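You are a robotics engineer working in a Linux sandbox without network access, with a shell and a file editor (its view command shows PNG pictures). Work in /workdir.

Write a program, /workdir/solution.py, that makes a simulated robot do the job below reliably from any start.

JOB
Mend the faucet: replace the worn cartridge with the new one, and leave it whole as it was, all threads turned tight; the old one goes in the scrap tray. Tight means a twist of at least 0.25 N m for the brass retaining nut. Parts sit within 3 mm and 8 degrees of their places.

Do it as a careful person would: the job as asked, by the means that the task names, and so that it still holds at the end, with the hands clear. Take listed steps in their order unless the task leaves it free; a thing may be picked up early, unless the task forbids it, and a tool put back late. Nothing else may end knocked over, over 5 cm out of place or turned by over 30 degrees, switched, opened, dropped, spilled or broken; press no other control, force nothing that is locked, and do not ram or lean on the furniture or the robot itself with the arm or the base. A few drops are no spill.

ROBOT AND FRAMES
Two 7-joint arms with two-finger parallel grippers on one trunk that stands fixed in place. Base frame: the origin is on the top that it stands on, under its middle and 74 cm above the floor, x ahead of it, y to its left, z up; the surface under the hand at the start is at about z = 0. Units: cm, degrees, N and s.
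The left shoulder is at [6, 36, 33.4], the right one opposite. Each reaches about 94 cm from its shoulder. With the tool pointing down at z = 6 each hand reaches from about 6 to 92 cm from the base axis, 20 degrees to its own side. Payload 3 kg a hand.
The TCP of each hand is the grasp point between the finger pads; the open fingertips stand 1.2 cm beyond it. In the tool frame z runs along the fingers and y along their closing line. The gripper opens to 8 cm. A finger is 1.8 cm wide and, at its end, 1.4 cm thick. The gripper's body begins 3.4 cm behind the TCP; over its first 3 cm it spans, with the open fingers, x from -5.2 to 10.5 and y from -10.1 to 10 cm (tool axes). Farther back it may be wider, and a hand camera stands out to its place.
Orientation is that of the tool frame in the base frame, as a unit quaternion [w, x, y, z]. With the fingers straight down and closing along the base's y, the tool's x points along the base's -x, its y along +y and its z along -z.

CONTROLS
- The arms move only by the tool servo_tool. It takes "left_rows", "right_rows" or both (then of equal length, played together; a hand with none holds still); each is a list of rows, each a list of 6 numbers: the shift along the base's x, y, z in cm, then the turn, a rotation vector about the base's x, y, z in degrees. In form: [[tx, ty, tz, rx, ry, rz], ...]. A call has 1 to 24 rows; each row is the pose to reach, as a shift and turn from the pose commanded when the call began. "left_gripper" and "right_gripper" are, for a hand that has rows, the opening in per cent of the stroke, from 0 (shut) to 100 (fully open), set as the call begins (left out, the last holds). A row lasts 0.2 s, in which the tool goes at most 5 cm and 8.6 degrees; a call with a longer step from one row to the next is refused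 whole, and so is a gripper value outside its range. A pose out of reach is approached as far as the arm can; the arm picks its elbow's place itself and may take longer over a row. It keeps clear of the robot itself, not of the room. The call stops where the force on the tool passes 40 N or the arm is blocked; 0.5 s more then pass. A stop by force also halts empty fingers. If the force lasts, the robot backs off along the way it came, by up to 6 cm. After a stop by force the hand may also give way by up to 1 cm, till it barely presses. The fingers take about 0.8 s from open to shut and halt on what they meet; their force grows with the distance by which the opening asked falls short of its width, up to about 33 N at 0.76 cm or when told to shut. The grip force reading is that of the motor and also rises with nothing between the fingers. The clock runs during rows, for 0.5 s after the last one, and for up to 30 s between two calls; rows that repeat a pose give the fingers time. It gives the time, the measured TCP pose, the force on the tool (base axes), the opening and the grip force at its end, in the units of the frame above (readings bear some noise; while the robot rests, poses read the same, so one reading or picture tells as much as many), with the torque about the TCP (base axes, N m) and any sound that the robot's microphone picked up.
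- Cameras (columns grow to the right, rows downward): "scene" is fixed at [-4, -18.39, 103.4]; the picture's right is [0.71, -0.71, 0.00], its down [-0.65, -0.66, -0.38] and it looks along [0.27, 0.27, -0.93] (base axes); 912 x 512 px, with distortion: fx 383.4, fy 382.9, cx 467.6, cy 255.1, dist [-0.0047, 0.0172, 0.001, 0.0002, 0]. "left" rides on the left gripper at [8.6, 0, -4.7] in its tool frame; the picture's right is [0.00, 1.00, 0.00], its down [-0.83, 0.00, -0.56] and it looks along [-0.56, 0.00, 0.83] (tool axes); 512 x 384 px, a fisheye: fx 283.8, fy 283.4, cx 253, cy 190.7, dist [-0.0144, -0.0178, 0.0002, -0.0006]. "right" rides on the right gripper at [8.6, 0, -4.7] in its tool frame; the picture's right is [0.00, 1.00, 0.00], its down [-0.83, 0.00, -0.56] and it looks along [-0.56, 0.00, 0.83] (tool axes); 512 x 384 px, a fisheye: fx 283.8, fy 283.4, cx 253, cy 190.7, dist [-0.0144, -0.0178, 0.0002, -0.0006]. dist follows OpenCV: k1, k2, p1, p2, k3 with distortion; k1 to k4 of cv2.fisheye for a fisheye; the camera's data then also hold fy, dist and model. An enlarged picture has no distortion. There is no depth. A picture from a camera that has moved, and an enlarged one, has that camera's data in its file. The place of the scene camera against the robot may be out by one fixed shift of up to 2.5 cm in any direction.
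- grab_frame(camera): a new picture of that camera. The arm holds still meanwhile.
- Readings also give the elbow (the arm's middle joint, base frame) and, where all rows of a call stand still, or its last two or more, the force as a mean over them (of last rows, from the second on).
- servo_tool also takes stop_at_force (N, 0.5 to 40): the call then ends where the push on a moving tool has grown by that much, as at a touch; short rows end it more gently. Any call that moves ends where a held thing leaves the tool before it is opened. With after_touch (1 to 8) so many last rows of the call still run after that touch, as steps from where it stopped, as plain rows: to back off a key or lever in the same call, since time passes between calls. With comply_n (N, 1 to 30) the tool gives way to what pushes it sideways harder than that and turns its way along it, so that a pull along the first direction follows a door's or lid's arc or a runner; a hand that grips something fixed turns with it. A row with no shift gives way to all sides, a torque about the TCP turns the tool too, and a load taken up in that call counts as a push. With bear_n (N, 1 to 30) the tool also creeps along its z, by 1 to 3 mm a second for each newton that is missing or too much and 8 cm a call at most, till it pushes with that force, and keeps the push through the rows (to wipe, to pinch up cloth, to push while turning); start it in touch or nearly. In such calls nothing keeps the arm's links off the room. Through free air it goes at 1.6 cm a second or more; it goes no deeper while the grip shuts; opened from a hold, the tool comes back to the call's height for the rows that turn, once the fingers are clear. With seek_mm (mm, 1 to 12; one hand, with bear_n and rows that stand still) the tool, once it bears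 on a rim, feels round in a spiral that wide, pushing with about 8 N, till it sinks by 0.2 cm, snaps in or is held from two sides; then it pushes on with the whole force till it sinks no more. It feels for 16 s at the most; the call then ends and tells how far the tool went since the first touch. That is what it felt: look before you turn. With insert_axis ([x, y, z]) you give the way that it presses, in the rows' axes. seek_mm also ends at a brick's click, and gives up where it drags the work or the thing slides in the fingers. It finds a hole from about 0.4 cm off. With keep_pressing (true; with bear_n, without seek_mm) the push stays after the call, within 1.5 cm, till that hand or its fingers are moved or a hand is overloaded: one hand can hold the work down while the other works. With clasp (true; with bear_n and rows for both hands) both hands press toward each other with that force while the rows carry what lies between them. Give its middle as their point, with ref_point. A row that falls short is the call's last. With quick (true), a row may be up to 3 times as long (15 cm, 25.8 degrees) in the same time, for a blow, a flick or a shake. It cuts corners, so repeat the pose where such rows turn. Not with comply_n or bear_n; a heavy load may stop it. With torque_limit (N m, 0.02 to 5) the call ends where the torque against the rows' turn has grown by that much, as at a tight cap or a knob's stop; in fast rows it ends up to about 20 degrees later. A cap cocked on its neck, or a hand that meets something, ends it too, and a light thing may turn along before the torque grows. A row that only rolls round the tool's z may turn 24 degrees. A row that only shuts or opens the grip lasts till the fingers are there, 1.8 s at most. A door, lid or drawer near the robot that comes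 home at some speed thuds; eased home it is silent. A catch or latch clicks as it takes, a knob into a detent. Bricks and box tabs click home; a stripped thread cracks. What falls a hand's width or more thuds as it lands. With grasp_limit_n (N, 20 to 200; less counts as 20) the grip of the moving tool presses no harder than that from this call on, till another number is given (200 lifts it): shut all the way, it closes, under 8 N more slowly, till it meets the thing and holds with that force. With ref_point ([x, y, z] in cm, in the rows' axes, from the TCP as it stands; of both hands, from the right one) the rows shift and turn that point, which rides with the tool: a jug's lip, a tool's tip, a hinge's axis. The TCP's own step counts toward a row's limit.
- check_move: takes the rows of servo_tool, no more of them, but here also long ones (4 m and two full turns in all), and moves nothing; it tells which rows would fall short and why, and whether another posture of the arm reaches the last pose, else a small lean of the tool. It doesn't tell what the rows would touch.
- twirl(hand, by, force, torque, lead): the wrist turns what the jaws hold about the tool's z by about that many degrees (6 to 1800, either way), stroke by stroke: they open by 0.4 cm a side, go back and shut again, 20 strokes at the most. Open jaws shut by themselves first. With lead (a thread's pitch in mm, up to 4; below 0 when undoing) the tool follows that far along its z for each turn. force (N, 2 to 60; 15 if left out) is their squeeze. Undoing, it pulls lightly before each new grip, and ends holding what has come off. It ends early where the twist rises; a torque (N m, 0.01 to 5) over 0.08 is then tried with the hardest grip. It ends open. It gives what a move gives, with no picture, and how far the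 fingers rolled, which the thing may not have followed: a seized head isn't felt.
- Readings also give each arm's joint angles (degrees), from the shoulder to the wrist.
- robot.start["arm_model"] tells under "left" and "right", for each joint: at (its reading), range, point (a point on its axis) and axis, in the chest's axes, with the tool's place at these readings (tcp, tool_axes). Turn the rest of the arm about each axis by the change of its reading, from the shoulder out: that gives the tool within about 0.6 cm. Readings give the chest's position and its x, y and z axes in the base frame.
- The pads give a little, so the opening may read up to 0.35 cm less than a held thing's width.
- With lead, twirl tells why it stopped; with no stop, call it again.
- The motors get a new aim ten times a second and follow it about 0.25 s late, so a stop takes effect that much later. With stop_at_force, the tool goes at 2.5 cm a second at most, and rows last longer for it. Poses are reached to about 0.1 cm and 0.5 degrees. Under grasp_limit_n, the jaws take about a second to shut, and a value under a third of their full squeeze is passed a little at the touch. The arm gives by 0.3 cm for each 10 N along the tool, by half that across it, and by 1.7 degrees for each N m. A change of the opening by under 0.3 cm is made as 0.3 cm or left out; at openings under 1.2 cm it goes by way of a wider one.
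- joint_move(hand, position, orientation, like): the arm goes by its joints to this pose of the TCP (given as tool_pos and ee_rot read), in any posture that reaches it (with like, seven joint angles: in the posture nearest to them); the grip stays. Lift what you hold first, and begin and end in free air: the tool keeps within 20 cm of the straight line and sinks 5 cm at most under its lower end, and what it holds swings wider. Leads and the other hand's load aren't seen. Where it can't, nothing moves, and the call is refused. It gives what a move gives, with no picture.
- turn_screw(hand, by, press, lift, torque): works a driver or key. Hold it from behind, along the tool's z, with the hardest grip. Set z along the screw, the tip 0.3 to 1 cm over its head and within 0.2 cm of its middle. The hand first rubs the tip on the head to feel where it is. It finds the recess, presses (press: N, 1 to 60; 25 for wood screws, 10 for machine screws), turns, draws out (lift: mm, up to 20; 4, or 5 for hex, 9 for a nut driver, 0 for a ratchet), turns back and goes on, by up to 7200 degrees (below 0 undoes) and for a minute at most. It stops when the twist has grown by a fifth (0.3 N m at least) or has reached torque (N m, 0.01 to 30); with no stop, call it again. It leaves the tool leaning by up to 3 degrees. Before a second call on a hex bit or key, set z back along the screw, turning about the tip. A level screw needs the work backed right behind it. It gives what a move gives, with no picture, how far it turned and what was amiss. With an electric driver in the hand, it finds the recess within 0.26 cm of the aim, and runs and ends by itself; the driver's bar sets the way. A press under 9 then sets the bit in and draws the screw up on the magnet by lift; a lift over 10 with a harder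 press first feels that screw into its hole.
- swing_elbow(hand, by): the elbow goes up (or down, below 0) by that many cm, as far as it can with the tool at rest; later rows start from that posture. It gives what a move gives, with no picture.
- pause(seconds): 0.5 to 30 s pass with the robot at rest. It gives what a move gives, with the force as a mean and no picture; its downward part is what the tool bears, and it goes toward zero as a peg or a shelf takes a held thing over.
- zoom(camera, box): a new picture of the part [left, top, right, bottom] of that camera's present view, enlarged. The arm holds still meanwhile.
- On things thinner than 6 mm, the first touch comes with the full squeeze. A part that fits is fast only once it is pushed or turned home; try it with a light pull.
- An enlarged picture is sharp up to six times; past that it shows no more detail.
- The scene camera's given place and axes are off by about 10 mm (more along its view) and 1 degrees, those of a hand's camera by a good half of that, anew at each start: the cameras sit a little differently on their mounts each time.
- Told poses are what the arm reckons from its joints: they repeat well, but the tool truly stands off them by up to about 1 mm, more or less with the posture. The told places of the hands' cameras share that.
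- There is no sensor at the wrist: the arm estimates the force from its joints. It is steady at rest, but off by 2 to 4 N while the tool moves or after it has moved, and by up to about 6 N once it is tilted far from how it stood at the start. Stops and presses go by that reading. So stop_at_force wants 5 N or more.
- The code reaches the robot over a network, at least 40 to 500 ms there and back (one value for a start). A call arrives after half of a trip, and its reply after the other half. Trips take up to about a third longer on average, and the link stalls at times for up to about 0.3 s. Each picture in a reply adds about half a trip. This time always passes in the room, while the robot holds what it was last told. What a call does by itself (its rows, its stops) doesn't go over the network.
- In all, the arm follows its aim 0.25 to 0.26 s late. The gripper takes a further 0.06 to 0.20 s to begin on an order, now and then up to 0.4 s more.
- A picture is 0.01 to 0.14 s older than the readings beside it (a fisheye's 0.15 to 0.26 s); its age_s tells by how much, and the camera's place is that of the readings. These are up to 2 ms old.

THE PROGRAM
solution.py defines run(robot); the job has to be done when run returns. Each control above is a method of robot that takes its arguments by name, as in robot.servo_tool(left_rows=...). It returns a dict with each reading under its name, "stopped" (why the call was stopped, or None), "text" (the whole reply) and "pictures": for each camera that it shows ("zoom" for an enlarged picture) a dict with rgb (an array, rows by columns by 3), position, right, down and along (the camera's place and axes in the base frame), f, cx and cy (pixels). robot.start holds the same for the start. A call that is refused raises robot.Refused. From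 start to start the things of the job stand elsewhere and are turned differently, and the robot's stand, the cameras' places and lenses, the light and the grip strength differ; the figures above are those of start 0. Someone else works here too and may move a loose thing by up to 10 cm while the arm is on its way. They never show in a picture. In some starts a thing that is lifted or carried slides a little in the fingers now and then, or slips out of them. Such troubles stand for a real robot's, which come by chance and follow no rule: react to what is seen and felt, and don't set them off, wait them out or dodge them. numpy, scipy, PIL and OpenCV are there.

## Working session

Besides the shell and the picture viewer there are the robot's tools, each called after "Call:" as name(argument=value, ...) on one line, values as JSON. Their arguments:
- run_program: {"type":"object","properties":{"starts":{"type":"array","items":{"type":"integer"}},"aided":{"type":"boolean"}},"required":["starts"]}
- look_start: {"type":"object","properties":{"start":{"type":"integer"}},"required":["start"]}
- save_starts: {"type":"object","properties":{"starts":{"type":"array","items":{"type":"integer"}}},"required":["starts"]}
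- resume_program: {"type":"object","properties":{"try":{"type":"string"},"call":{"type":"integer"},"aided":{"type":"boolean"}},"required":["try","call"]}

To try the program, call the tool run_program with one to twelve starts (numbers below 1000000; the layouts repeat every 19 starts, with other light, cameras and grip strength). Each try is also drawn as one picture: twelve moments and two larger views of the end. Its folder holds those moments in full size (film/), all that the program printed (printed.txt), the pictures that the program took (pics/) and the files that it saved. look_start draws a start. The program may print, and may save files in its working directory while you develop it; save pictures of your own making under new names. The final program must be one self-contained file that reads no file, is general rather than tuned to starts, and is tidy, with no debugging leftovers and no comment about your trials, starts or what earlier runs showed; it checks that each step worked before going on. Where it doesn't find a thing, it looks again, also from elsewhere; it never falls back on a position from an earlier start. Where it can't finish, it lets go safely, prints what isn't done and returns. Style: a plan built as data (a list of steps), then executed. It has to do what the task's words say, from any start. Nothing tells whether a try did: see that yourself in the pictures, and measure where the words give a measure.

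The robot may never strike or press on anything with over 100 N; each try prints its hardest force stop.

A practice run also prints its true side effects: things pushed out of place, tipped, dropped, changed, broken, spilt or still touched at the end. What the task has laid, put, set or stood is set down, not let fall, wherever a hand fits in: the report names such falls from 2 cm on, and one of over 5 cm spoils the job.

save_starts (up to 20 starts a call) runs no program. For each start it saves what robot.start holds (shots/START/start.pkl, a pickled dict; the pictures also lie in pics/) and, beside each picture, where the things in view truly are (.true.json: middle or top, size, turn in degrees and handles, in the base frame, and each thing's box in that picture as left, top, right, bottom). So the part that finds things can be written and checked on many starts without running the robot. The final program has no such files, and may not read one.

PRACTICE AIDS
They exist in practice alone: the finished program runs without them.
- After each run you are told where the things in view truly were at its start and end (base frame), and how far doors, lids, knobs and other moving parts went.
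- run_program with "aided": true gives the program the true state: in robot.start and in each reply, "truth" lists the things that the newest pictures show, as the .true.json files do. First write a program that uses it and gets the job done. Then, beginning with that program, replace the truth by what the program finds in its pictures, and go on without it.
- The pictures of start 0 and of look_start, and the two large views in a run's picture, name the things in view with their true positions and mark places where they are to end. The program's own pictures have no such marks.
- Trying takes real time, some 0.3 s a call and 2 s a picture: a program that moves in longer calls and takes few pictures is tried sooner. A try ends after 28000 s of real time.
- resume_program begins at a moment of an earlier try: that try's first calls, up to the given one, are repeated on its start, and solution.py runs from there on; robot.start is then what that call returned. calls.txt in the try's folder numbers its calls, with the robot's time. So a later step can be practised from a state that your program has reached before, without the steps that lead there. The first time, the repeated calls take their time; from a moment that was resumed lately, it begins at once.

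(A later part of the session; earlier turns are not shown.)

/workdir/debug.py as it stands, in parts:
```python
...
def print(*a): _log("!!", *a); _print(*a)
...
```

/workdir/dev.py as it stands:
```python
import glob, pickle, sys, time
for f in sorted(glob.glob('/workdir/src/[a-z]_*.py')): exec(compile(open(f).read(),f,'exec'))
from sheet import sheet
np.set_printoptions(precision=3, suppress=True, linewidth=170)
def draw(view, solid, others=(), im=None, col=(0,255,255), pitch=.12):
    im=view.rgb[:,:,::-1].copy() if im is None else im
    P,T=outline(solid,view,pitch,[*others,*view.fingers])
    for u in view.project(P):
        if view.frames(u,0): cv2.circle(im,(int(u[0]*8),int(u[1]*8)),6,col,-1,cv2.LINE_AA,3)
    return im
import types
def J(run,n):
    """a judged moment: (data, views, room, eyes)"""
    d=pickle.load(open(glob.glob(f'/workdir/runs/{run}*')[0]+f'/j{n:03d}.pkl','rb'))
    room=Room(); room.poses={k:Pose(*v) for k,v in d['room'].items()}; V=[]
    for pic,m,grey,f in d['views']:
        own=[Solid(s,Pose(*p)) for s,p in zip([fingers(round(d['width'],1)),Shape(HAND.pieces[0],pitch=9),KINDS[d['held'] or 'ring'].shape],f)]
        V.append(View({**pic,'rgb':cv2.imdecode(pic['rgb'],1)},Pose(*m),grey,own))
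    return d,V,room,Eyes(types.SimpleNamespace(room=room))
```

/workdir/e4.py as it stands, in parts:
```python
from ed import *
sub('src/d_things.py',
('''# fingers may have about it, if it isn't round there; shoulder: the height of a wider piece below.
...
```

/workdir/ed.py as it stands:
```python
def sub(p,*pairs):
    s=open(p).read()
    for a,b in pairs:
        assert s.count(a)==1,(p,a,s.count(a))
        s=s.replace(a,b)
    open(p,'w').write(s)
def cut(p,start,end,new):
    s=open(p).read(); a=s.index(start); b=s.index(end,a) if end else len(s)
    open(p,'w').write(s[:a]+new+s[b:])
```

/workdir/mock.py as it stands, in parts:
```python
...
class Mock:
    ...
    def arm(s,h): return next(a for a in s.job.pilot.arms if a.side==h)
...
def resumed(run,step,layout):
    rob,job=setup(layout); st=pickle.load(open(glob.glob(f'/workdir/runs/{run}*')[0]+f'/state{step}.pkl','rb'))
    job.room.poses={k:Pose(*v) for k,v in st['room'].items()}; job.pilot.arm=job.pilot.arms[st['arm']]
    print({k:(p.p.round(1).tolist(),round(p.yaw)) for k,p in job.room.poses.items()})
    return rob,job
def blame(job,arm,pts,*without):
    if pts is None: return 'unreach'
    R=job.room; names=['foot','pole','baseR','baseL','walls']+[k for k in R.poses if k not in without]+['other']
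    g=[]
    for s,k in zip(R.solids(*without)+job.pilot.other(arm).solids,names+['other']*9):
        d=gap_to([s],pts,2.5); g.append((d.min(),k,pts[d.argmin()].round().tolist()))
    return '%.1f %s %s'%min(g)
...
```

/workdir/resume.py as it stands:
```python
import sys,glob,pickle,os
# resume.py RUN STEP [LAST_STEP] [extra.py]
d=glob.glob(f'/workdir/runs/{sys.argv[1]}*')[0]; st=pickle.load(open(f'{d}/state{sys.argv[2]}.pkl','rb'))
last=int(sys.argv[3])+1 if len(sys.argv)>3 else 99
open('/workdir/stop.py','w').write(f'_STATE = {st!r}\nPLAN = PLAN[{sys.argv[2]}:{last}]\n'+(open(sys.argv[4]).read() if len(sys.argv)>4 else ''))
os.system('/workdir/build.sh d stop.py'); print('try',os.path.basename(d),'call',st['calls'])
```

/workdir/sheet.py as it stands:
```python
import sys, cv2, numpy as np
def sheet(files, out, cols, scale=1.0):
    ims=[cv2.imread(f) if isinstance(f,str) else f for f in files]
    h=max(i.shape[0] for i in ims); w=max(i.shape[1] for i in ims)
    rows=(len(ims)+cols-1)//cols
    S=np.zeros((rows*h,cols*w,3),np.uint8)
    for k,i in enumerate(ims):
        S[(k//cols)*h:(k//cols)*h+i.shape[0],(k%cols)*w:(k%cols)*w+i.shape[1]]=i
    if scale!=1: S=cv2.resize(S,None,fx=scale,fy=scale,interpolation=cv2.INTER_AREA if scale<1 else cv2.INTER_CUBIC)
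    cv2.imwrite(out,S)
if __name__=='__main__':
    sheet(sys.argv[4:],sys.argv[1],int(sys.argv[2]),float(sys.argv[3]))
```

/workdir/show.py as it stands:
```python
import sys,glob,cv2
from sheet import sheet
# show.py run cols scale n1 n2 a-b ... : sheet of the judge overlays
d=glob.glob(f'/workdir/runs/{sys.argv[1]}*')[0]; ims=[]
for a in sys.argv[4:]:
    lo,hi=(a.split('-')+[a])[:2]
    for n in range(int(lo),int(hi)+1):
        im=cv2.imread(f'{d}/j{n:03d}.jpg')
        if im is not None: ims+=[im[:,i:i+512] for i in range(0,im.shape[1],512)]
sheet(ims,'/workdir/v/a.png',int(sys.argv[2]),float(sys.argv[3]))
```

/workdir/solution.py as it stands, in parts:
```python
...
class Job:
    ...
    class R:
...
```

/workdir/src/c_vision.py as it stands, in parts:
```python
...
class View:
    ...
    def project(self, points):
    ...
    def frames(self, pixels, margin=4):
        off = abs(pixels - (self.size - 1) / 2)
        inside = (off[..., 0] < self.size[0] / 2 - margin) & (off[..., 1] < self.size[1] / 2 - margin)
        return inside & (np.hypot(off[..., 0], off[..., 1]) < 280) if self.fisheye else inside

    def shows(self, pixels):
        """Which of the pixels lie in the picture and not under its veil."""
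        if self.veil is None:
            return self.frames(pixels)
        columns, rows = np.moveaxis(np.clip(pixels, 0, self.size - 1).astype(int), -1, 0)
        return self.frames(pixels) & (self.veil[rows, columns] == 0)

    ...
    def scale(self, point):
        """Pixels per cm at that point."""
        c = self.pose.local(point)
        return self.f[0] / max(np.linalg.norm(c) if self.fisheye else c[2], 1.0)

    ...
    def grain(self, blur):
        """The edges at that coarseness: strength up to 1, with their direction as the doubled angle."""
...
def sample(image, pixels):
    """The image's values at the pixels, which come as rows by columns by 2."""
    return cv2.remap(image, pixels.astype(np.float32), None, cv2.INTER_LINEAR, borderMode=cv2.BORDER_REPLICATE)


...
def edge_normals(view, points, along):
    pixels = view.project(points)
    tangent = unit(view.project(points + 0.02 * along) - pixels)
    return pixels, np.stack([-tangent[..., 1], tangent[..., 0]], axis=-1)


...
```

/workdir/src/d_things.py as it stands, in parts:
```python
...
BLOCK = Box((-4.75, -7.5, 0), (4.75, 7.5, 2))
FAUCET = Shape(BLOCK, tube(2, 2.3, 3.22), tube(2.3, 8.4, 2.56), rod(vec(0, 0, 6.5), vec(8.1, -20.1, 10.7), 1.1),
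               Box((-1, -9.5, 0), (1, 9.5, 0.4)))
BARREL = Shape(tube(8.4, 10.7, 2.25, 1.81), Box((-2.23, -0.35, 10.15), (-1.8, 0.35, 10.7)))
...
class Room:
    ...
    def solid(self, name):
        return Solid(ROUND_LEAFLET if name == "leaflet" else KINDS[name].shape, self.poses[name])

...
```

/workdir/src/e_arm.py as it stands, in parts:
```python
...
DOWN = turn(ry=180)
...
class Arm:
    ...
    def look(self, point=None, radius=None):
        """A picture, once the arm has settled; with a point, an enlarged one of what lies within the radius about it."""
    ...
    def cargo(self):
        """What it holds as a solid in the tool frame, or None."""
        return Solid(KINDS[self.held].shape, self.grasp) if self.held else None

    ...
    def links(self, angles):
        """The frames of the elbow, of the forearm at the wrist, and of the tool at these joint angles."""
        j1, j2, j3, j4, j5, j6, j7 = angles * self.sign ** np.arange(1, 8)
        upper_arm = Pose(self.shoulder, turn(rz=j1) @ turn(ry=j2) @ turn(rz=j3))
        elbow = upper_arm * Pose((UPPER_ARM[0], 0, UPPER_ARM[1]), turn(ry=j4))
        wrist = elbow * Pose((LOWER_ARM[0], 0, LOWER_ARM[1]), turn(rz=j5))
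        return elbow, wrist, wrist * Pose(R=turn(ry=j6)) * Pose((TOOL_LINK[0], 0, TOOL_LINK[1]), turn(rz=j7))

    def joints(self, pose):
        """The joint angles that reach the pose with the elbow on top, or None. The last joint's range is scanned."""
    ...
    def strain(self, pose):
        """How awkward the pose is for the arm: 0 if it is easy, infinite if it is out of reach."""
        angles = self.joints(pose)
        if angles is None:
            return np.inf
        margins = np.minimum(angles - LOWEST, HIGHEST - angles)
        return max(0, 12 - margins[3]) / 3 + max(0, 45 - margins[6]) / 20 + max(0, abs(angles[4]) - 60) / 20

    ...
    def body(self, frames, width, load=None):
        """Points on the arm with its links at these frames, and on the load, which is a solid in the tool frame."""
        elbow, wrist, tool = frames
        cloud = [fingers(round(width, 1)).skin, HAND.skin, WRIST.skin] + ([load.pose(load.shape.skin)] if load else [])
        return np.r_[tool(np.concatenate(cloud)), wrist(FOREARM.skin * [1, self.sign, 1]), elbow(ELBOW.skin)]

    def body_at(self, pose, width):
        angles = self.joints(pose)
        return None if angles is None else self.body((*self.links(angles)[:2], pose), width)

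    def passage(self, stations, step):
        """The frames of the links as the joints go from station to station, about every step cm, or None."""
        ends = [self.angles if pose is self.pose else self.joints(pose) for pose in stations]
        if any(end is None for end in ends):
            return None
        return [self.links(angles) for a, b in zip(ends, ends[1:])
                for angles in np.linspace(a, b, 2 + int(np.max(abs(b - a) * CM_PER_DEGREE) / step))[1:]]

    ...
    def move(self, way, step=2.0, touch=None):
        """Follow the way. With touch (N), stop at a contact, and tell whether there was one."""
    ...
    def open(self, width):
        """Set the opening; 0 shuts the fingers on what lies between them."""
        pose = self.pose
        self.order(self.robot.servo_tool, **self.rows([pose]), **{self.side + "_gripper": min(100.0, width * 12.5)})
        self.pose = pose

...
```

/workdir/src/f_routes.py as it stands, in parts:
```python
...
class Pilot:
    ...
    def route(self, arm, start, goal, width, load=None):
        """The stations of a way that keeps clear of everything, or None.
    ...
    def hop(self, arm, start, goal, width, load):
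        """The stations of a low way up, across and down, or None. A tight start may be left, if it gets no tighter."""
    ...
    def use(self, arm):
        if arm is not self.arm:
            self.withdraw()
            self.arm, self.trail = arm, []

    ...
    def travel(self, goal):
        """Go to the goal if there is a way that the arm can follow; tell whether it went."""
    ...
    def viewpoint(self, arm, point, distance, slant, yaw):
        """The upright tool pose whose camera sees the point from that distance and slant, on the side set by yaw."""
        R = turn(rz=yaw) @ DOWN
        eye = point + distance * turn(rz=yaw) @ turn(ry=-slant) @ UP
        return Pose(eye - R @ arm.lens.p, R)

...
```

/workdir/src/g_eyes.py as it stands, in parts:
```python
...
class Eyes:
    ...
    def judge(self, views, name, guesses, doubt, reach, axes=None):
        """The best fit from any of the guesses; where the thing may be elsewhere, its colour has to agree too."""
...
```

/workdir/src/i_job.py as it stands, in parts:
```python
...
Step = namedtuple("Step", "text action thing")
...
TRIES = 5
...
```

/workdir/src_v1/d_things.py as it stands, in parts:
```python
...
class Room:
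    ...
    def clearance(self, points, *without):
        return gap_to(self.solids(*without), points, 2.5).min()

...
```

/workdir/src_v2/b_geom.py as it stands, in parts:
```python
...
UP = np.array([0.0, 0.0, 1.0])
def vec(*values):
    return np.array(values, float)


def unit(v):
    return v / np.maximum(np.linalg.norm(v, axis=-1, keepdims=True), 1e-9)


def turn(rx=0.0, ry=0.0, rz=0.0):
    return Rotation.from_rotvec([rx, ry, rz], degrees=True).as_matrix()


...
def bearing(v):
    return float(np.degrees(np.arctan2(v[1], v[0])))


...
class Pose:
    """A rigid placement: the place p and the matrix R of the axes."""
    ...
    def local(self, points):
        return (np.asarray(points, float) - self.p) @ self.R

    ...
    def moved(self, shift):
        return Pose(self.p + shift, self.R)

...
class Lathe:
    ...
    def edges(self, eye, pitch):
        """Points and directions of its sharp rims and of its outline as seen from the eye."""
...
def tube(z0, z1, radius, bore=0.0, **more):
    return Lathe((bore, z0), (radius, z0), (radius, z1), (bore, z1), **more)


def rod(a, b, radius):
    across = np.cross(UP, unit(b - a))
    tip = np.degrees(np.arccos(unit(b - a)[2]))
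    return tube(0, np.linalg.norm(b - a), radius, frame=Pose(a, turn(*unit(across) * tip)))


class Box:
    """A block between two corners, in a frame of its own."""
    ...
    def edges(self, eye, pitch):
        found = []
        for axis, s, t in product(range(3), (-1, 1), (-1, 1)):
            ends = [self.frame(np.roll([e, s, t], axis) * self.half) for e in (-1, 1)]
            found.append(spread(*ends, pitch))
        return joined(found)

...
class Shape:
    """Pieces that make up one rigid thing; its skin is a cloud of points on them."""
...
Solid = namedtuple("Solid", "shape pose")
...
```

```bash
cd /workdir; cat mock.py; cat t_h.py | head -50
```

```text
"""kinematic stand-in for the robot and the eyes: tests the planning only"""
from dev import *
import json
class Refused(Exception): pass
class Mock:
    Refused=Refused
    def __init__(s,n):
        s.start=pickle.load(open(f'/workdir/shots/{n}/start.pkl','rb')); s.r={k:v for k,v in s.start.items() if k!='pictures'}; s.calls=0; s.time=0; s.job=None
    def arm(s,h): return next(a for a in s.job.pilot.arms if a.side==h)
    def put(s,h,P):
        a=s.arm(h); q=a.joints(P); x,y,z,w=Rotation.from_matrix(P.R).as_quat(); s.calls+=1
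        if q is None: print('   MOCK: out of reach',h,P.p); q=a.angles
        s.time+=.8+abs(q-a.angles).max()/35
        s.r={**s.r,h+'_tool_pos':P.p.tolist(),h+'_ee_rot':[w,x,y,z],h+'_joint angles':q.tolist(),'stopped':None,'text':'','heard':None}
        return s.r
    def servo_tool(s,**a):
        h='left' if 'left_rows' in a else 'right'; rows=a[h+'_rows']; arm=s.arm(h); row=vec(*rows[-1]); P=Pose(arm.pose.p+row[:3],turn(*row[3:])@arm.pose.R); stopped=None
        if 'stop_at_force' in a and a['stop_at_force']<7 and np.allclose(rows[-1],rows[-2] if len(rows)>1 else rows[-1]): P=P.moved(.45*UP); stopped='touch'
        r=s.put(h,P)
        if h+'_gripper' in a: r[h+'_width']=max(a[h+'_gripper']/12.5,arm.gripped or 0) if a[h+'_gripper']==0 else a[h+'_gripper']/12.5
        r['stopped']=stopped; r['heard']='snap'
        return r
    def joint_move(s,hand,position,orientation,like):
        w,x,y,z=orientation; return s.put(hand,Pose(position,Rotation.from_quat([x,y,z,w]).as_matrix()))
    def pause(s,seconds): return s.r
    def check_move(s,**a): s.calls+=1; return {'text':'every row is in reach'}
    def twirl(s,hand,by,**a): return {**s.r,'stopped':'it has come off its thread' if by<0 else 'rose to the torque'}
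def truth(n):
    T={}
    for f in glob.glob(f'/workdir/shots/{n}/pics/*.true.json'):
        d=json.load(open(f))
        for t in (d if isinstance(d,list) else d.get('things',d.get('truth',[]))): T[t['name']]=t
    return T
def setup(n):
    rob=Mock(n); job=Job(rob); rob.job=job; T=truth(n); R=job.room
    F=vec(*T['trim dome']['centre'])*[1,1,0]
    R.poses['faucet']=Pose(F); R.poses['tray']=Pose(F+[0,20,0]); job.assemble(); R.poses['lever']*=Pose(R=turn(ry=-4))
    t=T['leaflet']; R.poses['leaflet']=Pose(vec(*t['centre'])*[1,1,0],turn(rz=t['yaw']+90))
    t=T['cartridge']; R.poses['new cartridge']=Pose(vec(*t['centre'])*[1,1,0],turn(rz=t['yaw']+90))
    job.eyes.check=lambda *a,**k:True; job.eyes.measure_load=lambda guide=None:R.poses.get(guide)
    job.eyes.find_tray=lambda:None; job.eyes.locate=lambda name,last:R.poses.update({name:R.seat(name)})
    job.pilot.arms[1].choose_rest(max(38,F[1]+38)); job.make_way(None)
    return rob,job
def _t(pose): return f"({pose.p[0]:.0f},{pose.p[1]:.0f})y{Pose(R=turn(*-tilt_between(-UP, pose.R[:, 2])) @ pose.R @ DOWN).yaw:.0f}"+(f"/{180 - pose.lean:.0f}" if pose.lean<174 else "")
_tr=Planner.transfer
def _tr2(self,name,goals,*a,**k):
    t0=time.time(); t=_tr(self,name,goals,*a,**k); dt=time.time()-t0
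    print(f"| {name[:3]}"+(f" {dt:.0f}s" if dt>5 else ""),t and f"{t.arm.side[0].upper()}{'n' if t.grip is NECK else ''} "+(_t(t.pick)+">" if 'cart' in name else '')+_t(t.place),end=' '); return t
Planner.transfer=_tr2
def resumed(run,step,layout):
    rob,job=setup(layout); st=pickle.load(open(glob.glob(f'/workdir/runs/{run}*')[0]+f'/state{step}.pkl','rb'))
    job.room.poses={k:Pose(*v) for k,v in st['room'].items()}; job.pilot.arm=job.pilot.arms[st['arm']]
    print({k:(p.p.round(1).tolist(),round(p.yaw)) for k,p in job.room.poses.items()})
    return rob,job
def blame(job,arm,pts,*without):
    if pts is None: return 'unreach'
    R=job.room; names=['foot','pole','baseR','baseL','walls']+[k for k in R.poses if k not in without]+['other']
    g=[]
    for s,k in zip(R.solids(*without)+job.pilot.other(arm).solids,names+['other']*9):
        d=gap_to([s],pts,2.5); g.append((d.min(),k,pts[d.argmin()].round().tolist()))
    return '%.1f %s %s'%min(g)
if __name__=='__main__':
    for n in map(int,sys.argv[1:]):
        rob,job=setup(n); print('L',n,end=' '); job.pilot.arm=job.pilot.arms[1]
        for step in PLAN[5:]:
            if not carry_out(job,step): print('  FAILED',step.text); break
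        print('calls',rob.calls,flush=True)
from mock import *
from mock import _t
# t_h.py layout name way x y yaw ...
_p=Planner.nudge
def _p2(self,name):
    t0=time.time(); t=_p(self,name); print('| push',t and (t.arm.side,_t(t.pick),(t.place.p-t.pick.p).round()),'%.0fs'%(time.time()-t0),end=' '); return t
Planner.nudge=_p2
_m=Planner.meetings
def _m2(self):
    t0=time.time()
    for m in _m(self):
        g=self.pilot.arm; k=self.pilot.other(g); pick=m[0]*g.grasp*m[2]
        print('\n   meet',g.side,m[0].p.round(),m[0].R[:,2].round(1),g.joints(m[0]).round(),k.joints(pick).round(),'%.0fs'%(time.time()-t0)); yield m
Planner.meetings=_m2
def case(lay,name,way,x,y,yaw):
    rob,job=setup(lay); R=job.room
    for k in STACK[::-1]:
        R.poses.pop(k)
        if k==name: break
    R.poses[name]=R.grounded(name,resting(KINDS[name].shape,turn(rz=yaw)@way).moved(vec(x,y,0)))
    last={}
    def loc(n,p): R.poses[n]=R.poses.get(n)
    job.eyes.locate=loc
    print('CASE',lay,name,x,y,yaw,end=' '); t0=time.time()
    try: job.shift(name); print(' ->',R.poses[name].p.round(),round(R.poses[name].lean),'%.0fs'%(time.time()-t0),flush=True)
    except Setback as e: print(' FAIL',e,'%.0fs'%(time.time()-t0),flush=True)
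    return job
if __name__=='__main__':
  C=[(0,'dome',UPSIDE_DOWN,35,-25,0),(0,'nut',UPSIDE_DOWN,38,25,10),(12,'lever',UPSIDE_DOWN,11.5,-10.8,-135),(0,'new cartridge',ROLLED[0],35,-20,40),
   (7,'lever',UPSIDE_DOWN,4.9,-15.1,90),(17,'lever',UPRIGHT,1.3,-9.6,0),(14,'lever',ON_SIDE,-8.2,-11.3,20),(0,'lever',ON_SIDE,35,-20,20),(0,'nut',KINDS['nut'].ways[2],35,-20,20),(0,'new cartridge',UPRIGHT,27.5,-12.5,20),(0,'dome',UPRIGHT,27.5,-12.5,20),(0,'ring',UPRIGHT,26,-9.5,20),(0,'ring',UPRIGHT,6,-5,20)]
  for k in map(int,sys.argv[1:]): case(*C[k])
```

```bash
cd /workdir; cat > t_u.py <<'E'
from mock import *
rob,job=resumed('040_start56',7,18); P=job.pilot; arm=P.arm=P.arms[0]; R=job.room; R.poses.pop('nut')
arm.held='nut'; arm.width=arm.gripped=5.12; arm.grasp=Pose((0,0,2.2),DOWN)
for q,z in (([-29.3, 15.9, 94.7, 146.9, -26.2, 37.6, -148.3],17.26),([-48.7, 31.0, 120.3, 140.1, -30.4, 60.8, -143.2],29.25)):
    arm.angles=vec(*q); arm.pose=Pose((22.45,4.95,z),turn(rz=-125)@DOWN); print('fk',arm.links(arm.angles)[2].p, arm.joints(arm.pose))
    goal=Pose((35,-37.5,6.2),turn(rz=44)@DOWN)
    for dz in (0,1,4,8,12):
        fr=arm.passage([arm.pose,arm.pose.moved(dz*UP)],2.)
        print(dz, fr and blame(job,arm,np.concatenate([arm.body(f,5.1,arm.cargo()) for f in fr])), fr and min(f[2].p[2] for f in fr).round(1), fr and max(np.linalg.norm((f[2].p-arm.pose.p)[:2]) for f in fr).round(1))
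    t0=time.time(); w=P.route(arm,arm.pose,goal,5.1,arm.cargo()); print(w and [s.p.round() for s in w],time.time()-t0)
    for h in (20,25,30,34,38):
        fr=arm.passage([Pose((22.45,4.95,h),arm.pose.R),Pose((35,-37.5,h),goal.R)],2.); print('  across',h,fr and blame(job,arm,np.concatenate([arm.body(f,5.1,arm.cargo()) for f in fr])))
    mid=Pose(R.poses["faucet"].p + vec(4, 0, 28), turn(rz=90 * arm.sign) @ DOWN); print('mid',P.hop(arm,arm.pose,mid,5.1,arm.cargo()),P.hop(arm,mid,goal,5.1,arm.cargo()))
E
python3 t_u.py
```

```text
{'faucet': ([22.5, 5.0, 0.0], -1), 'tray': ([22.7, 24.9, -0.1], 0), 'leaflet': ([51.3, 7.0, -0.0], -13), 'barrel': ([22.5, 5.0, 0.0], -1), 'worn cartridge': ([22.5, 5.0, 8.5], -1), 'ring': ([22.5, 5.0, 11.1], -1), 'nut': ([22.5, 5.0, 10.0], -1), 'new cartridge': ([11.9, -11.8, 0.0], -16), 'lever': ([30.1, -29.2, -0.0], -1), 'dome': ([40.0, -27.5, 0.0], -1)}
fk [22.449  5.023 17.281] [  68.143   -2.06     0.     148.251    0.119   33.809 -167.   ]
0 -1.3 worn cartridge [22.0, 5.0, 10.0] 12.3 2.2
1 -1.1 worn cartridge [22.0, 5.0, 10.0] 12.6 2.3
4 -1.0 worn cartridge [22.0, 5.0, 12.0] 13.2 2.6
8 -0.9 worn cartridge [23.0, 5.0, 12.0] 13.9 3.0
12 -1.0 worn cartridge [22.0, 5.0, 12.0] 14.4 3.3
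None 1.0949528217315674
  across 20 None
  across 25 2.5 barrel [20.0, 6.0, 26.0]
  across 30 2.5 barrel [20.0, 6.0, 31.0]
  across 34 2.5 barrel [20.0, 6.0, 35.0]
  across 38 2.5 barrel [20.0, 6.0, 39.0]
mid None None
fk [22.42   4.928 29.23 ] [  68.143  -15.495    0.     141.828    0.085   53.666 -167.   ]
0 0.8 ring [22.0, 3.0, 12.0] 15.1 4.2
1 0.8 ring [22.0, 3.0, 12.0] 15.4 4.1
4 0.7 worn cartridge [22.0, 4.0, 15.0] 16.2 3.8
8 0.5 worn cartridge [22.0, 4.0, 15.0] 17.3 3.3
12 0.4 worn cartridge [22.0, 4.0, 16.0] 18.4 2.7
None 1.2933323383331299
  across 20 None
  across 25 2.5 barrel [20.0, 6.0, 26.0]
  across 30 2.5 barrel [20.0, 6.0, 31.0]
  across 34 2.5 barrel [20.0, 6.0, 35.0]
  across 38 2.5 barrel [20.0, 6.0, 39.0]
mid [<dev.Pose object at 0x7f914a8dacf0>, <dev.Pose object at 0x7f914a8d9af0>, <dev.Pose object at 0x7f914a8e7d10>] None
```

```bash
cd /workdir; cat > e.py <<'E'
from dev import *
ims=[]
for run,n in (('040_start72',54),('040_start72',62),('040_start72',113),('040_start58',59),('040_start58',51),('040_start72',110)):
    d,V,room,eyes=J(run,n); v=V[0]; print(room.poses['faucet'].p,room.poses['faucet'].yaw,v.pose.p)
    im=draw(v,room.solid('faucet'),pitch=.05); ims.append(im)
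sheet(ims,'v/a.png',3,.7)
E
python3 e.py
```

```text
[22.5   10.015  0.   ] -0.49227096604730175 [31.556 -3.876 17.348]
[22.5   10.015  0.   ] -0.49227096604730175 [31.577 -3.886 15.187]
[22.5   10.015  0.   ] -0.49227096604730175 [27.872 -4.509 17.436]
[17.553  0.059  0.   ] -0.7381580383169309 [ 24.442 -10.708  21.297]
[17.553  0.059  0.   ] -0.7381580383169309 [ 25.255 -12.208  15.217]
[22.5   10.015  0.   ] -0.49227096604730175 [40.089 -3.906 20.362]
```

View /workdir/v/a.png

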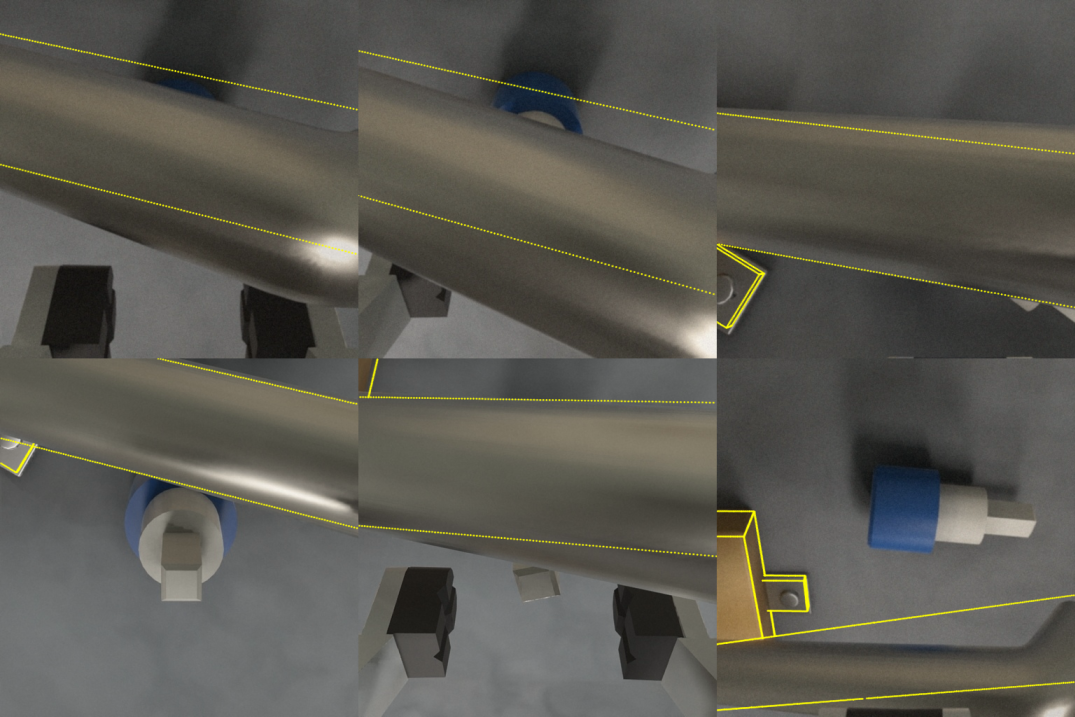

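```bash
cd /workdir; cat > e.py <<'E'
from dev import *
import os
C=[]
for s in (72,58,61,67,59,70):
    for f in sorted(glob.glob(f'runs/040_start{s}/j*.pkl')):
        n=int(f[-7:-4]); d,V,room,eyes=J(f'040_start{s}',n)
        if n<8 or 'faucet' not in room.poses: continue
        F=room.poses['faucet']; tip=F(vec(7.5,-18.5,10.5))
        for k,v in enumerate(V):
            if v.frames(v.project(tip),50) and v.pose.local(tip)[2]>0:
                u=unit(v.pose.p-tip); C.append((s,n,k,round(v.scale(tip)),round(np.degrees(np.arccos(u[2]))),round(bearing(u))))
seen=set(); D=[]
for c in C:
    if (c[0],)+c[3:] not in seen: seen.add((c[0],)+c[3:]); D.append(c)
print(D)
pickle.dump(D,open('sp.pkl','wb'))
E
python3 e.py
```

```text
[(72, 8, 0, 8, 20, 151), (72, 8, 2, 8, 15, 39), (72, 55, 0, 16, 36, 107), (72, 81, 0, 17, 30, -72), (58, 8, 0, 8, 27, 111), (58, 8, 2, 8, 32, 53), (58, 52, 0, 15, 42, 110), (58, 60, 0, 16, 38, 89), (58, 129, 0, 15, 69, 105), (58, 135, 0, 14, 71, 105), (58, 141, 0, 15, 72, 105), (61, 8, 0, 8, 30, 125), (61, 8, 2, 8, 28, 66), (61, 113, 0, 13, 70, 110), (61, 119, 0, 13, 71, 110), (61, 125, 0, 13, 72, 110), (67, 8, 0, 8, 30, 124), (67, 8, 2, 8, 28, 67), (59, 8, 0, 7, 36, 116), (59, 8, 2, 7, 35, 73), (70, 8, 0, 8, 21, 119), (70, 8, 2, 8, 27, 41)]
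```

```bash
cd /workdir; cat > e2.py <<'E'
from dev import *
def overlay(shape):
    ims=[]
    for s,n,k in [(72,55,0),(72,81,0),(58,52,0),(58,60,0),(58,129,0),(58,141,0),(61,113,0),(72,8,2)]:
        d,V,room,eyes=J(f'040_start{s}',n); v=V[k]; F=room.poses['faucet']
        im=draw(v,Solid(shape,F),pitch=.5); c=v.project(F(vec(6.5,-16,9.5))); h=int(7*v.scale(F(vec(7,-17,10))))
        im=cv2.copyMakeBorder(im,200,200,200,200,0)[int(c[1])+200-h:int(c[1])+200+h,int(c[0])+200-h:int(c[0])+200+h]
        ims.append(cv2.resize(im,(512,512),interpolation=cv2.INTER_CUBIC))
    sheet(ims,'v/a.png',4,.75)
if __name__=='__main__': overlay(FAUCET)
E
python3 e2.py
```

```text
(no output)
```

View /workdir/v/a.png

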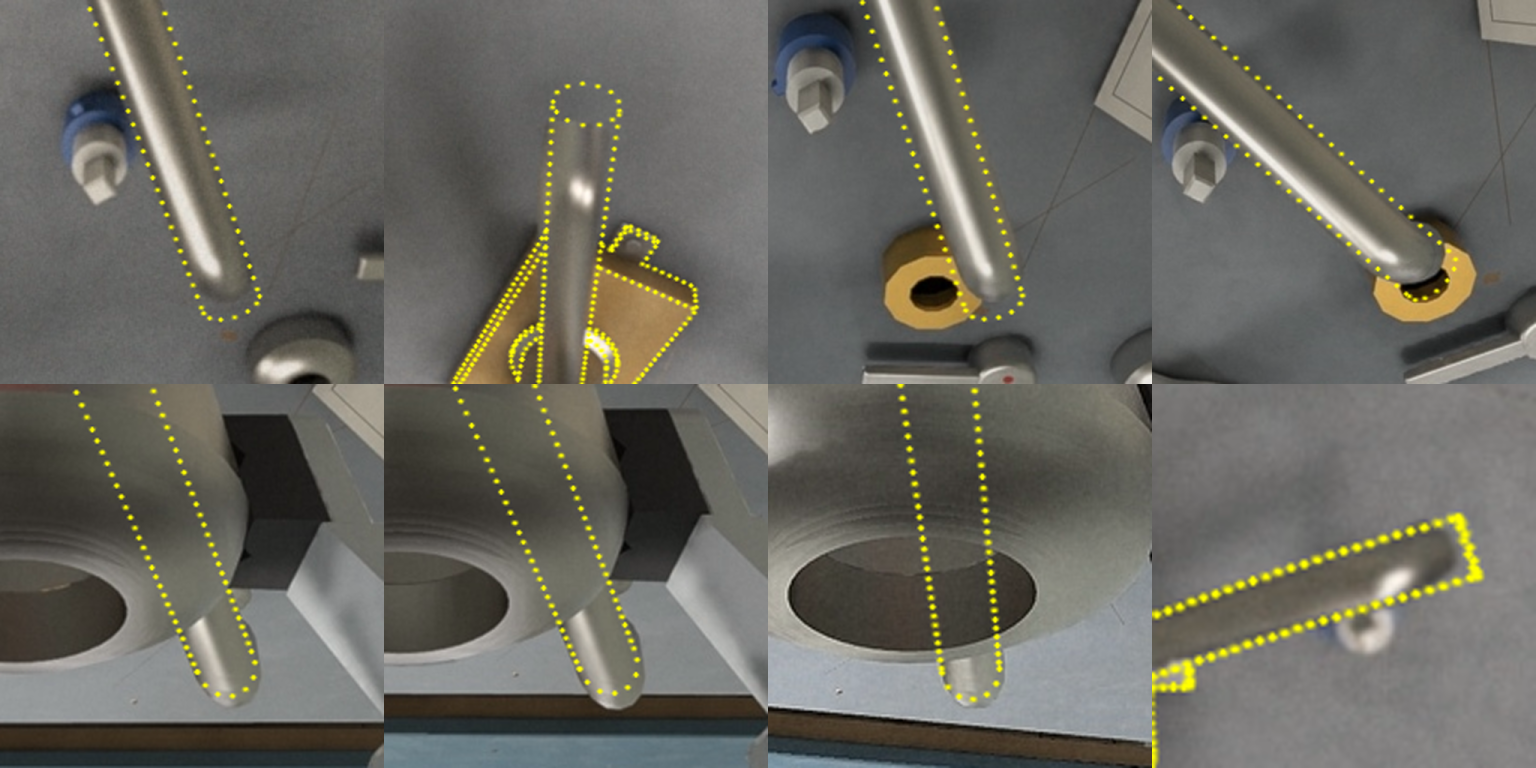

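```bash
cd /workdir; cat > e3.py <<'E'
from dev import *
W=[]
for s,n,k in [(72,54,0),(72,62,0),(72,113,0),(72,110,0),(72,110,1),(58,51,0),(58,59,0),(72,55,0),(58,52,0),(58,60,0),(58,58,0),(58,58,1)]:
    d,V,room,eyes=J(f'040_start{s}',n)
    if k<len(V): V[k].fingers=[]; W.append((V[k],room.poses['faucet']))
def score(z0,az,sl,r,blur):
    d=vec(np.cos(np.radians(az)),np.sin(np.radians(az)),sl); sh=rod(z0*UP+4*d,z0*UP+18*d,r); tot=0
    for v,F in W:
        pts,al=sh.edges(F.local(v.pose.p),.3); keep=abs(al@unit(d))>.9; pts,al=F(pts[keep]),al[keep]@F.R.T
        px,nm=edge_normals(v,pts,al); ok=v.shows(px)
        if ok.sum()>3:
            db=np.c_[nm[:,0]**2-nm[:,1]**2,2*nm[:,0]*nm[:,1]]
            tot+=((sample(v.grain(blur),px[None])[0]*db).sum(1)*ok).sum()/max(ok.sum(),20)
    return tot
R=sorted(((score(*p,5.),p) for p in product(np.arange(4.5,8.1,.25),np.arange(-70,-65.9,1),np.arange(.15,.45,.02),(.9,1.0,1.1))),reverse=True)
print(R[:5])
from scipy.optimize import minimize
p=minimize(lambda p:-score(*p,2.),R[0][1],method='Nelder-Mead',options=dict(initial_simplex=np.array(R[0][1])+np.r_[np.zeros((1,4)),np.diag([.2,.5,.01,.05])])); print(p.x,p.fun)
z0,az,sl,r=p.x; d=vec(np.cos(np.radians(az)),np.sin(np.radians(az)),sl)
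sheet([draw(v,Solid(Shape(rod(z0*UP+3*d,z0*UP+19*d,r)),F),pitch=.1) for v,F in W],'v/a.png',4,.7)
E
python3 e3.py
```

```text
[(np.float64(7.736397267790153), (np.float64(4.75), np.float64(-67.0), np.float64(0.3899999999999999), 1.0)), (np.float64(7.655850817424126), (np.float64(4.5), np.float64(-67.0), np.float64(0.4099999999999999), 1.0)), (np.float64(7.636076324817482), (np.float64(5.75), np.float64(-67.0), np.float64(0.3299999999999999), 1.0)), (np.float64(7.590783287596685), (np.float64(5.5), np.float64(-67.0), np.float64(0.3299999999999999), 0.9)), (np.float64(7.588905746225599), (np.float64(6.5), np.float64(-67.0), np.float64(0.2699999999999999), 0.9))]
[  4.662 -67.117   0.395   1.029] -6.838620173296791
```

View /workdir/v/a.png

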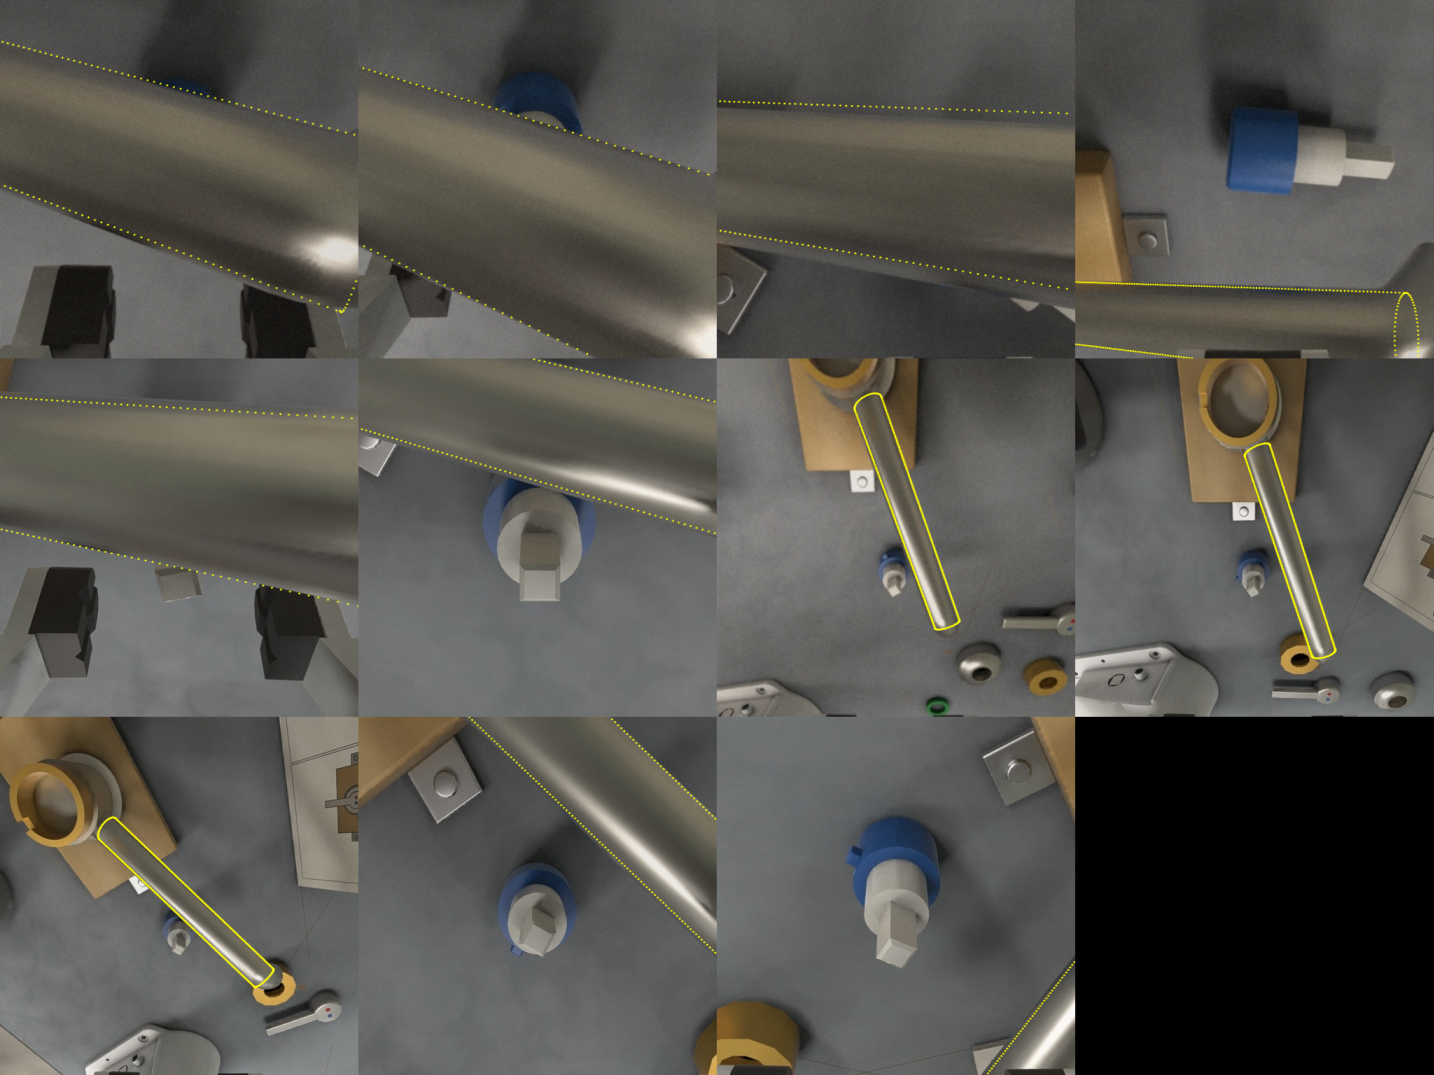

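```bash
cd /workdir; python3 - <<'E'
from ed import *
sub('src/d_things.py',('''FAUCET = Shape(BLOCK, tube(2, 2.3, 3.22), tube(2.3, 8.4, 2.56), rod(vec(0, 0, 6.5), vec(8.1, -20.1, 10.7), 1.1),
               Box((-1, -9.5, 0), (1, 9.5, 0.4)))''','''FAUCET = Shape(BLOCK, tube(2, 2.3, 3.22), tube(2.3, 8.4, 2.56), rod(vec(0, 0, 4.7), vec(7.4, -17.7, 12.3), 1.05),
               tube(9, 13, 1.05, frame=Pose((7.4, -17.7, 0))), Box((-1, -9.5, 0), (1, 9.5, 0.4)))'''))
E
cat > x_spout.py <<'E'
def _spout(job, _):
    arm = job.arm; arm.open(8); arm.move([arm.pose.moved(8 * UP)]); F = job.room.poses["faucet"]
    for point, slant, yaws in ((F(vec(7, -17, 11)), 60, (30, 0, 200, 170, 90)), (F(vec(3, -7, 7)), 55, (20, 200))):
        for yaw in yaws:
            for arm in job.pilot.arms:
                pose = job.pilot.viewpoint(arm, point, 20, slant, yaw)
                if arm.strain(pose) < 5 and job.pilot.clearance(arm, arm.body_at(pose, 8)) > 2:
                    job.pilot.use(arm)
                    if job.pilot.travel(pose):
                        job.eyes.judge([arm.look(point, 7)], "faucet", [F], (0.001,) * 6, 0.3); break
PLAN = [Step("spout", _spout, None)]; PLAN_ALL += PLAN; TRIES = 1
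E
python3 resume.py 040_start56 7 7 x_spout.py
```

```text
1918 solution.py
try 040_start56 call 163
```

Call:
resume_program(try="040_start56", call=176)

```text
start 56: the program ran to its end; ended at 368 s after 19 calls; force stops 0; side effects: none; picture: runs/043_start56/film.png
truly, at the start (base frame, cm): cartridge middle [11.7, -11.9, 3.4], turned -106.0 degrees; faucet lever middle [19.2, 5.0, 14.8], turned -90.0 degrees; trim dome middle [22.5, 5.0, 11.9], turned -90.0 degrees; scrap tray top [22.5, 25.0, 0.4], turned -90.0 degrees; leaflet middle [51.1, 7.2, 13.3], turned -103.0 degrees
truly, at the end (base frame, cm): cartridge middle [11.7, -11.9, 3.4], turned -106.0 degrees; faucet lever middle [26.8, -29.4, 1.1], turned -90.0 degrees; brass retaining nut middle [22.5, 5.0, 11.5], turned -93.0 degrees; trim dome middle [40.0, -27.6, 1.6], turned -90.0 degrees; worn cartridge middle [22.3, 5.0, 11.9], turned -90.0 degrees; scrap tray top [22.5, 25.0, 0.4], turned -90.0 degrees; leaflet middle [51.1, 7.2, 13.3], turned -103.0 degrees; scrap tray middle [22.5, 25.0, 1.5], turned -90.0 degrees
The faucet is mended.
```

```bash
cd /workdir; cat runs/043_start56/log.txt | cut -c1-200; python3 show.py 043 3 .9 1-9
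```

```text
[166 90s] STEP 17 spout
[169 95s]     check: left hand would fall short: row 4 (row 4: the arm would meet the other arm; short by 12.6 cm and 11.0 degrees; no clear posture reaches the last pose from here; it does w
[170 97s]     check: left hand would fall short: row 4 (row 4: the arm would meet the other arm; short by 20.4 cm and 10.0 degrees; no clear posture reaches the last pose from here)
[178 116s]   j001 faucet: [22.52  4.96 -0.  ] y-0.9 l0.0 sup 0.53 
[182 125s]   j002 faucet: [22.52  4.96 -0.  ] y-0.9 l0.0 sup 0.23 
[182 126s] !! The faucet is mended.
[182 126s] end[ WARN:0@0.016] global loadsave.cpp:275 findDecoder imread_('/workdir/runs/043_start56/j003.jpg'): can't open/read file: check file path/integrity
[ WARN:0@0.016] global loadsave.cpp:275 findDecoder imread_('/workdir/runs/043_start56/j004.jpg'): can't open/read file: check file path/integrity
[ WARN:0@0.016] global loadsave.cpp:275 findDecoder imread_('/workdir/runs/043_start56/j005.jpg'): can't open/read file: check file path/integrity
[ WARN:0@0.016] global loadsave.cpp:275 findDecoder imread_('/workdir/runs/043_start56/j006.jpg'): can't open/read file: check file path/integrity
[ WARN:0@0.016] global loadsave.cpp:275 findDecoder imread_('/workdir/runs/043_start56/j007.jpg'): can't open/read file: check file path/integrity
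[ WARN:0@0.016] global loadsave.cpp:275 findDecoder imread_('/workdir/runs/043_start56/j008.jpg'): can't open/read file: check file path/integrity
[ WARN:0@0.016] global loadsave.cpp:275 findDecoder imread_('/workdir/runs/043_start56/j009.jpg'): can't open/read file: check file path/integrity
```

View /workdir/v/a.png

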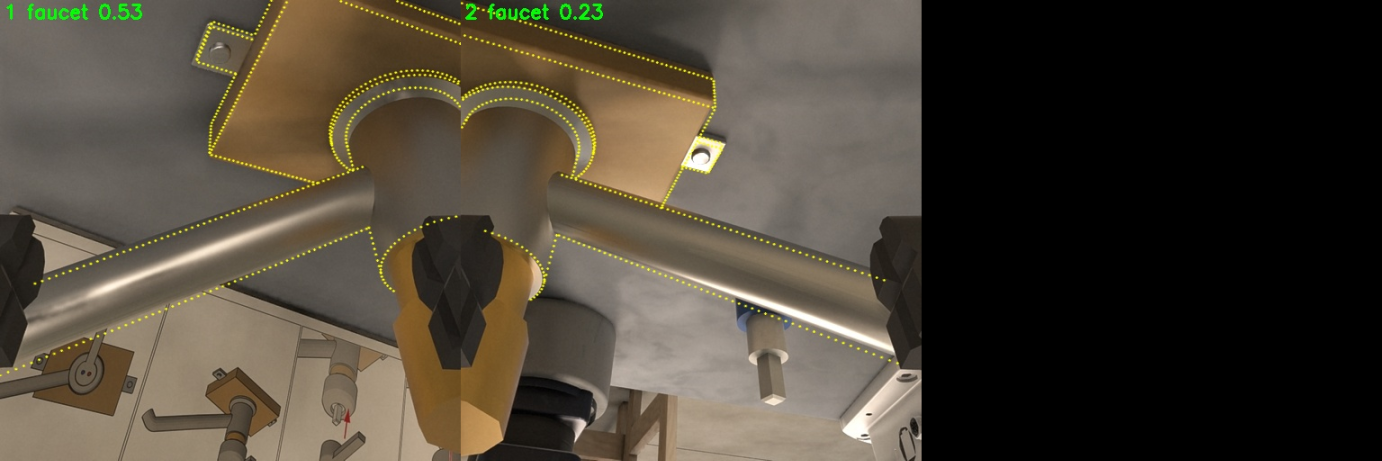

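```bash
cd /workdir; cat > e.py <<'E'
from dev import *
ims=[]
for run,n in (('040_start72',110),('040_start72',54),('040_start72',81),('040_start58',141),('040_start72',106),('040_start58',60)):
    d,V,room,eyes=J(run,n); v=V[0]; v.fingers=[]
    im=draw(v,room.solid('faucet'),pitch=.25); ims.append(im)
sheet(ims,'v/a.png',3,.9)
E
python3 e.py
```

```text
(no output)
```

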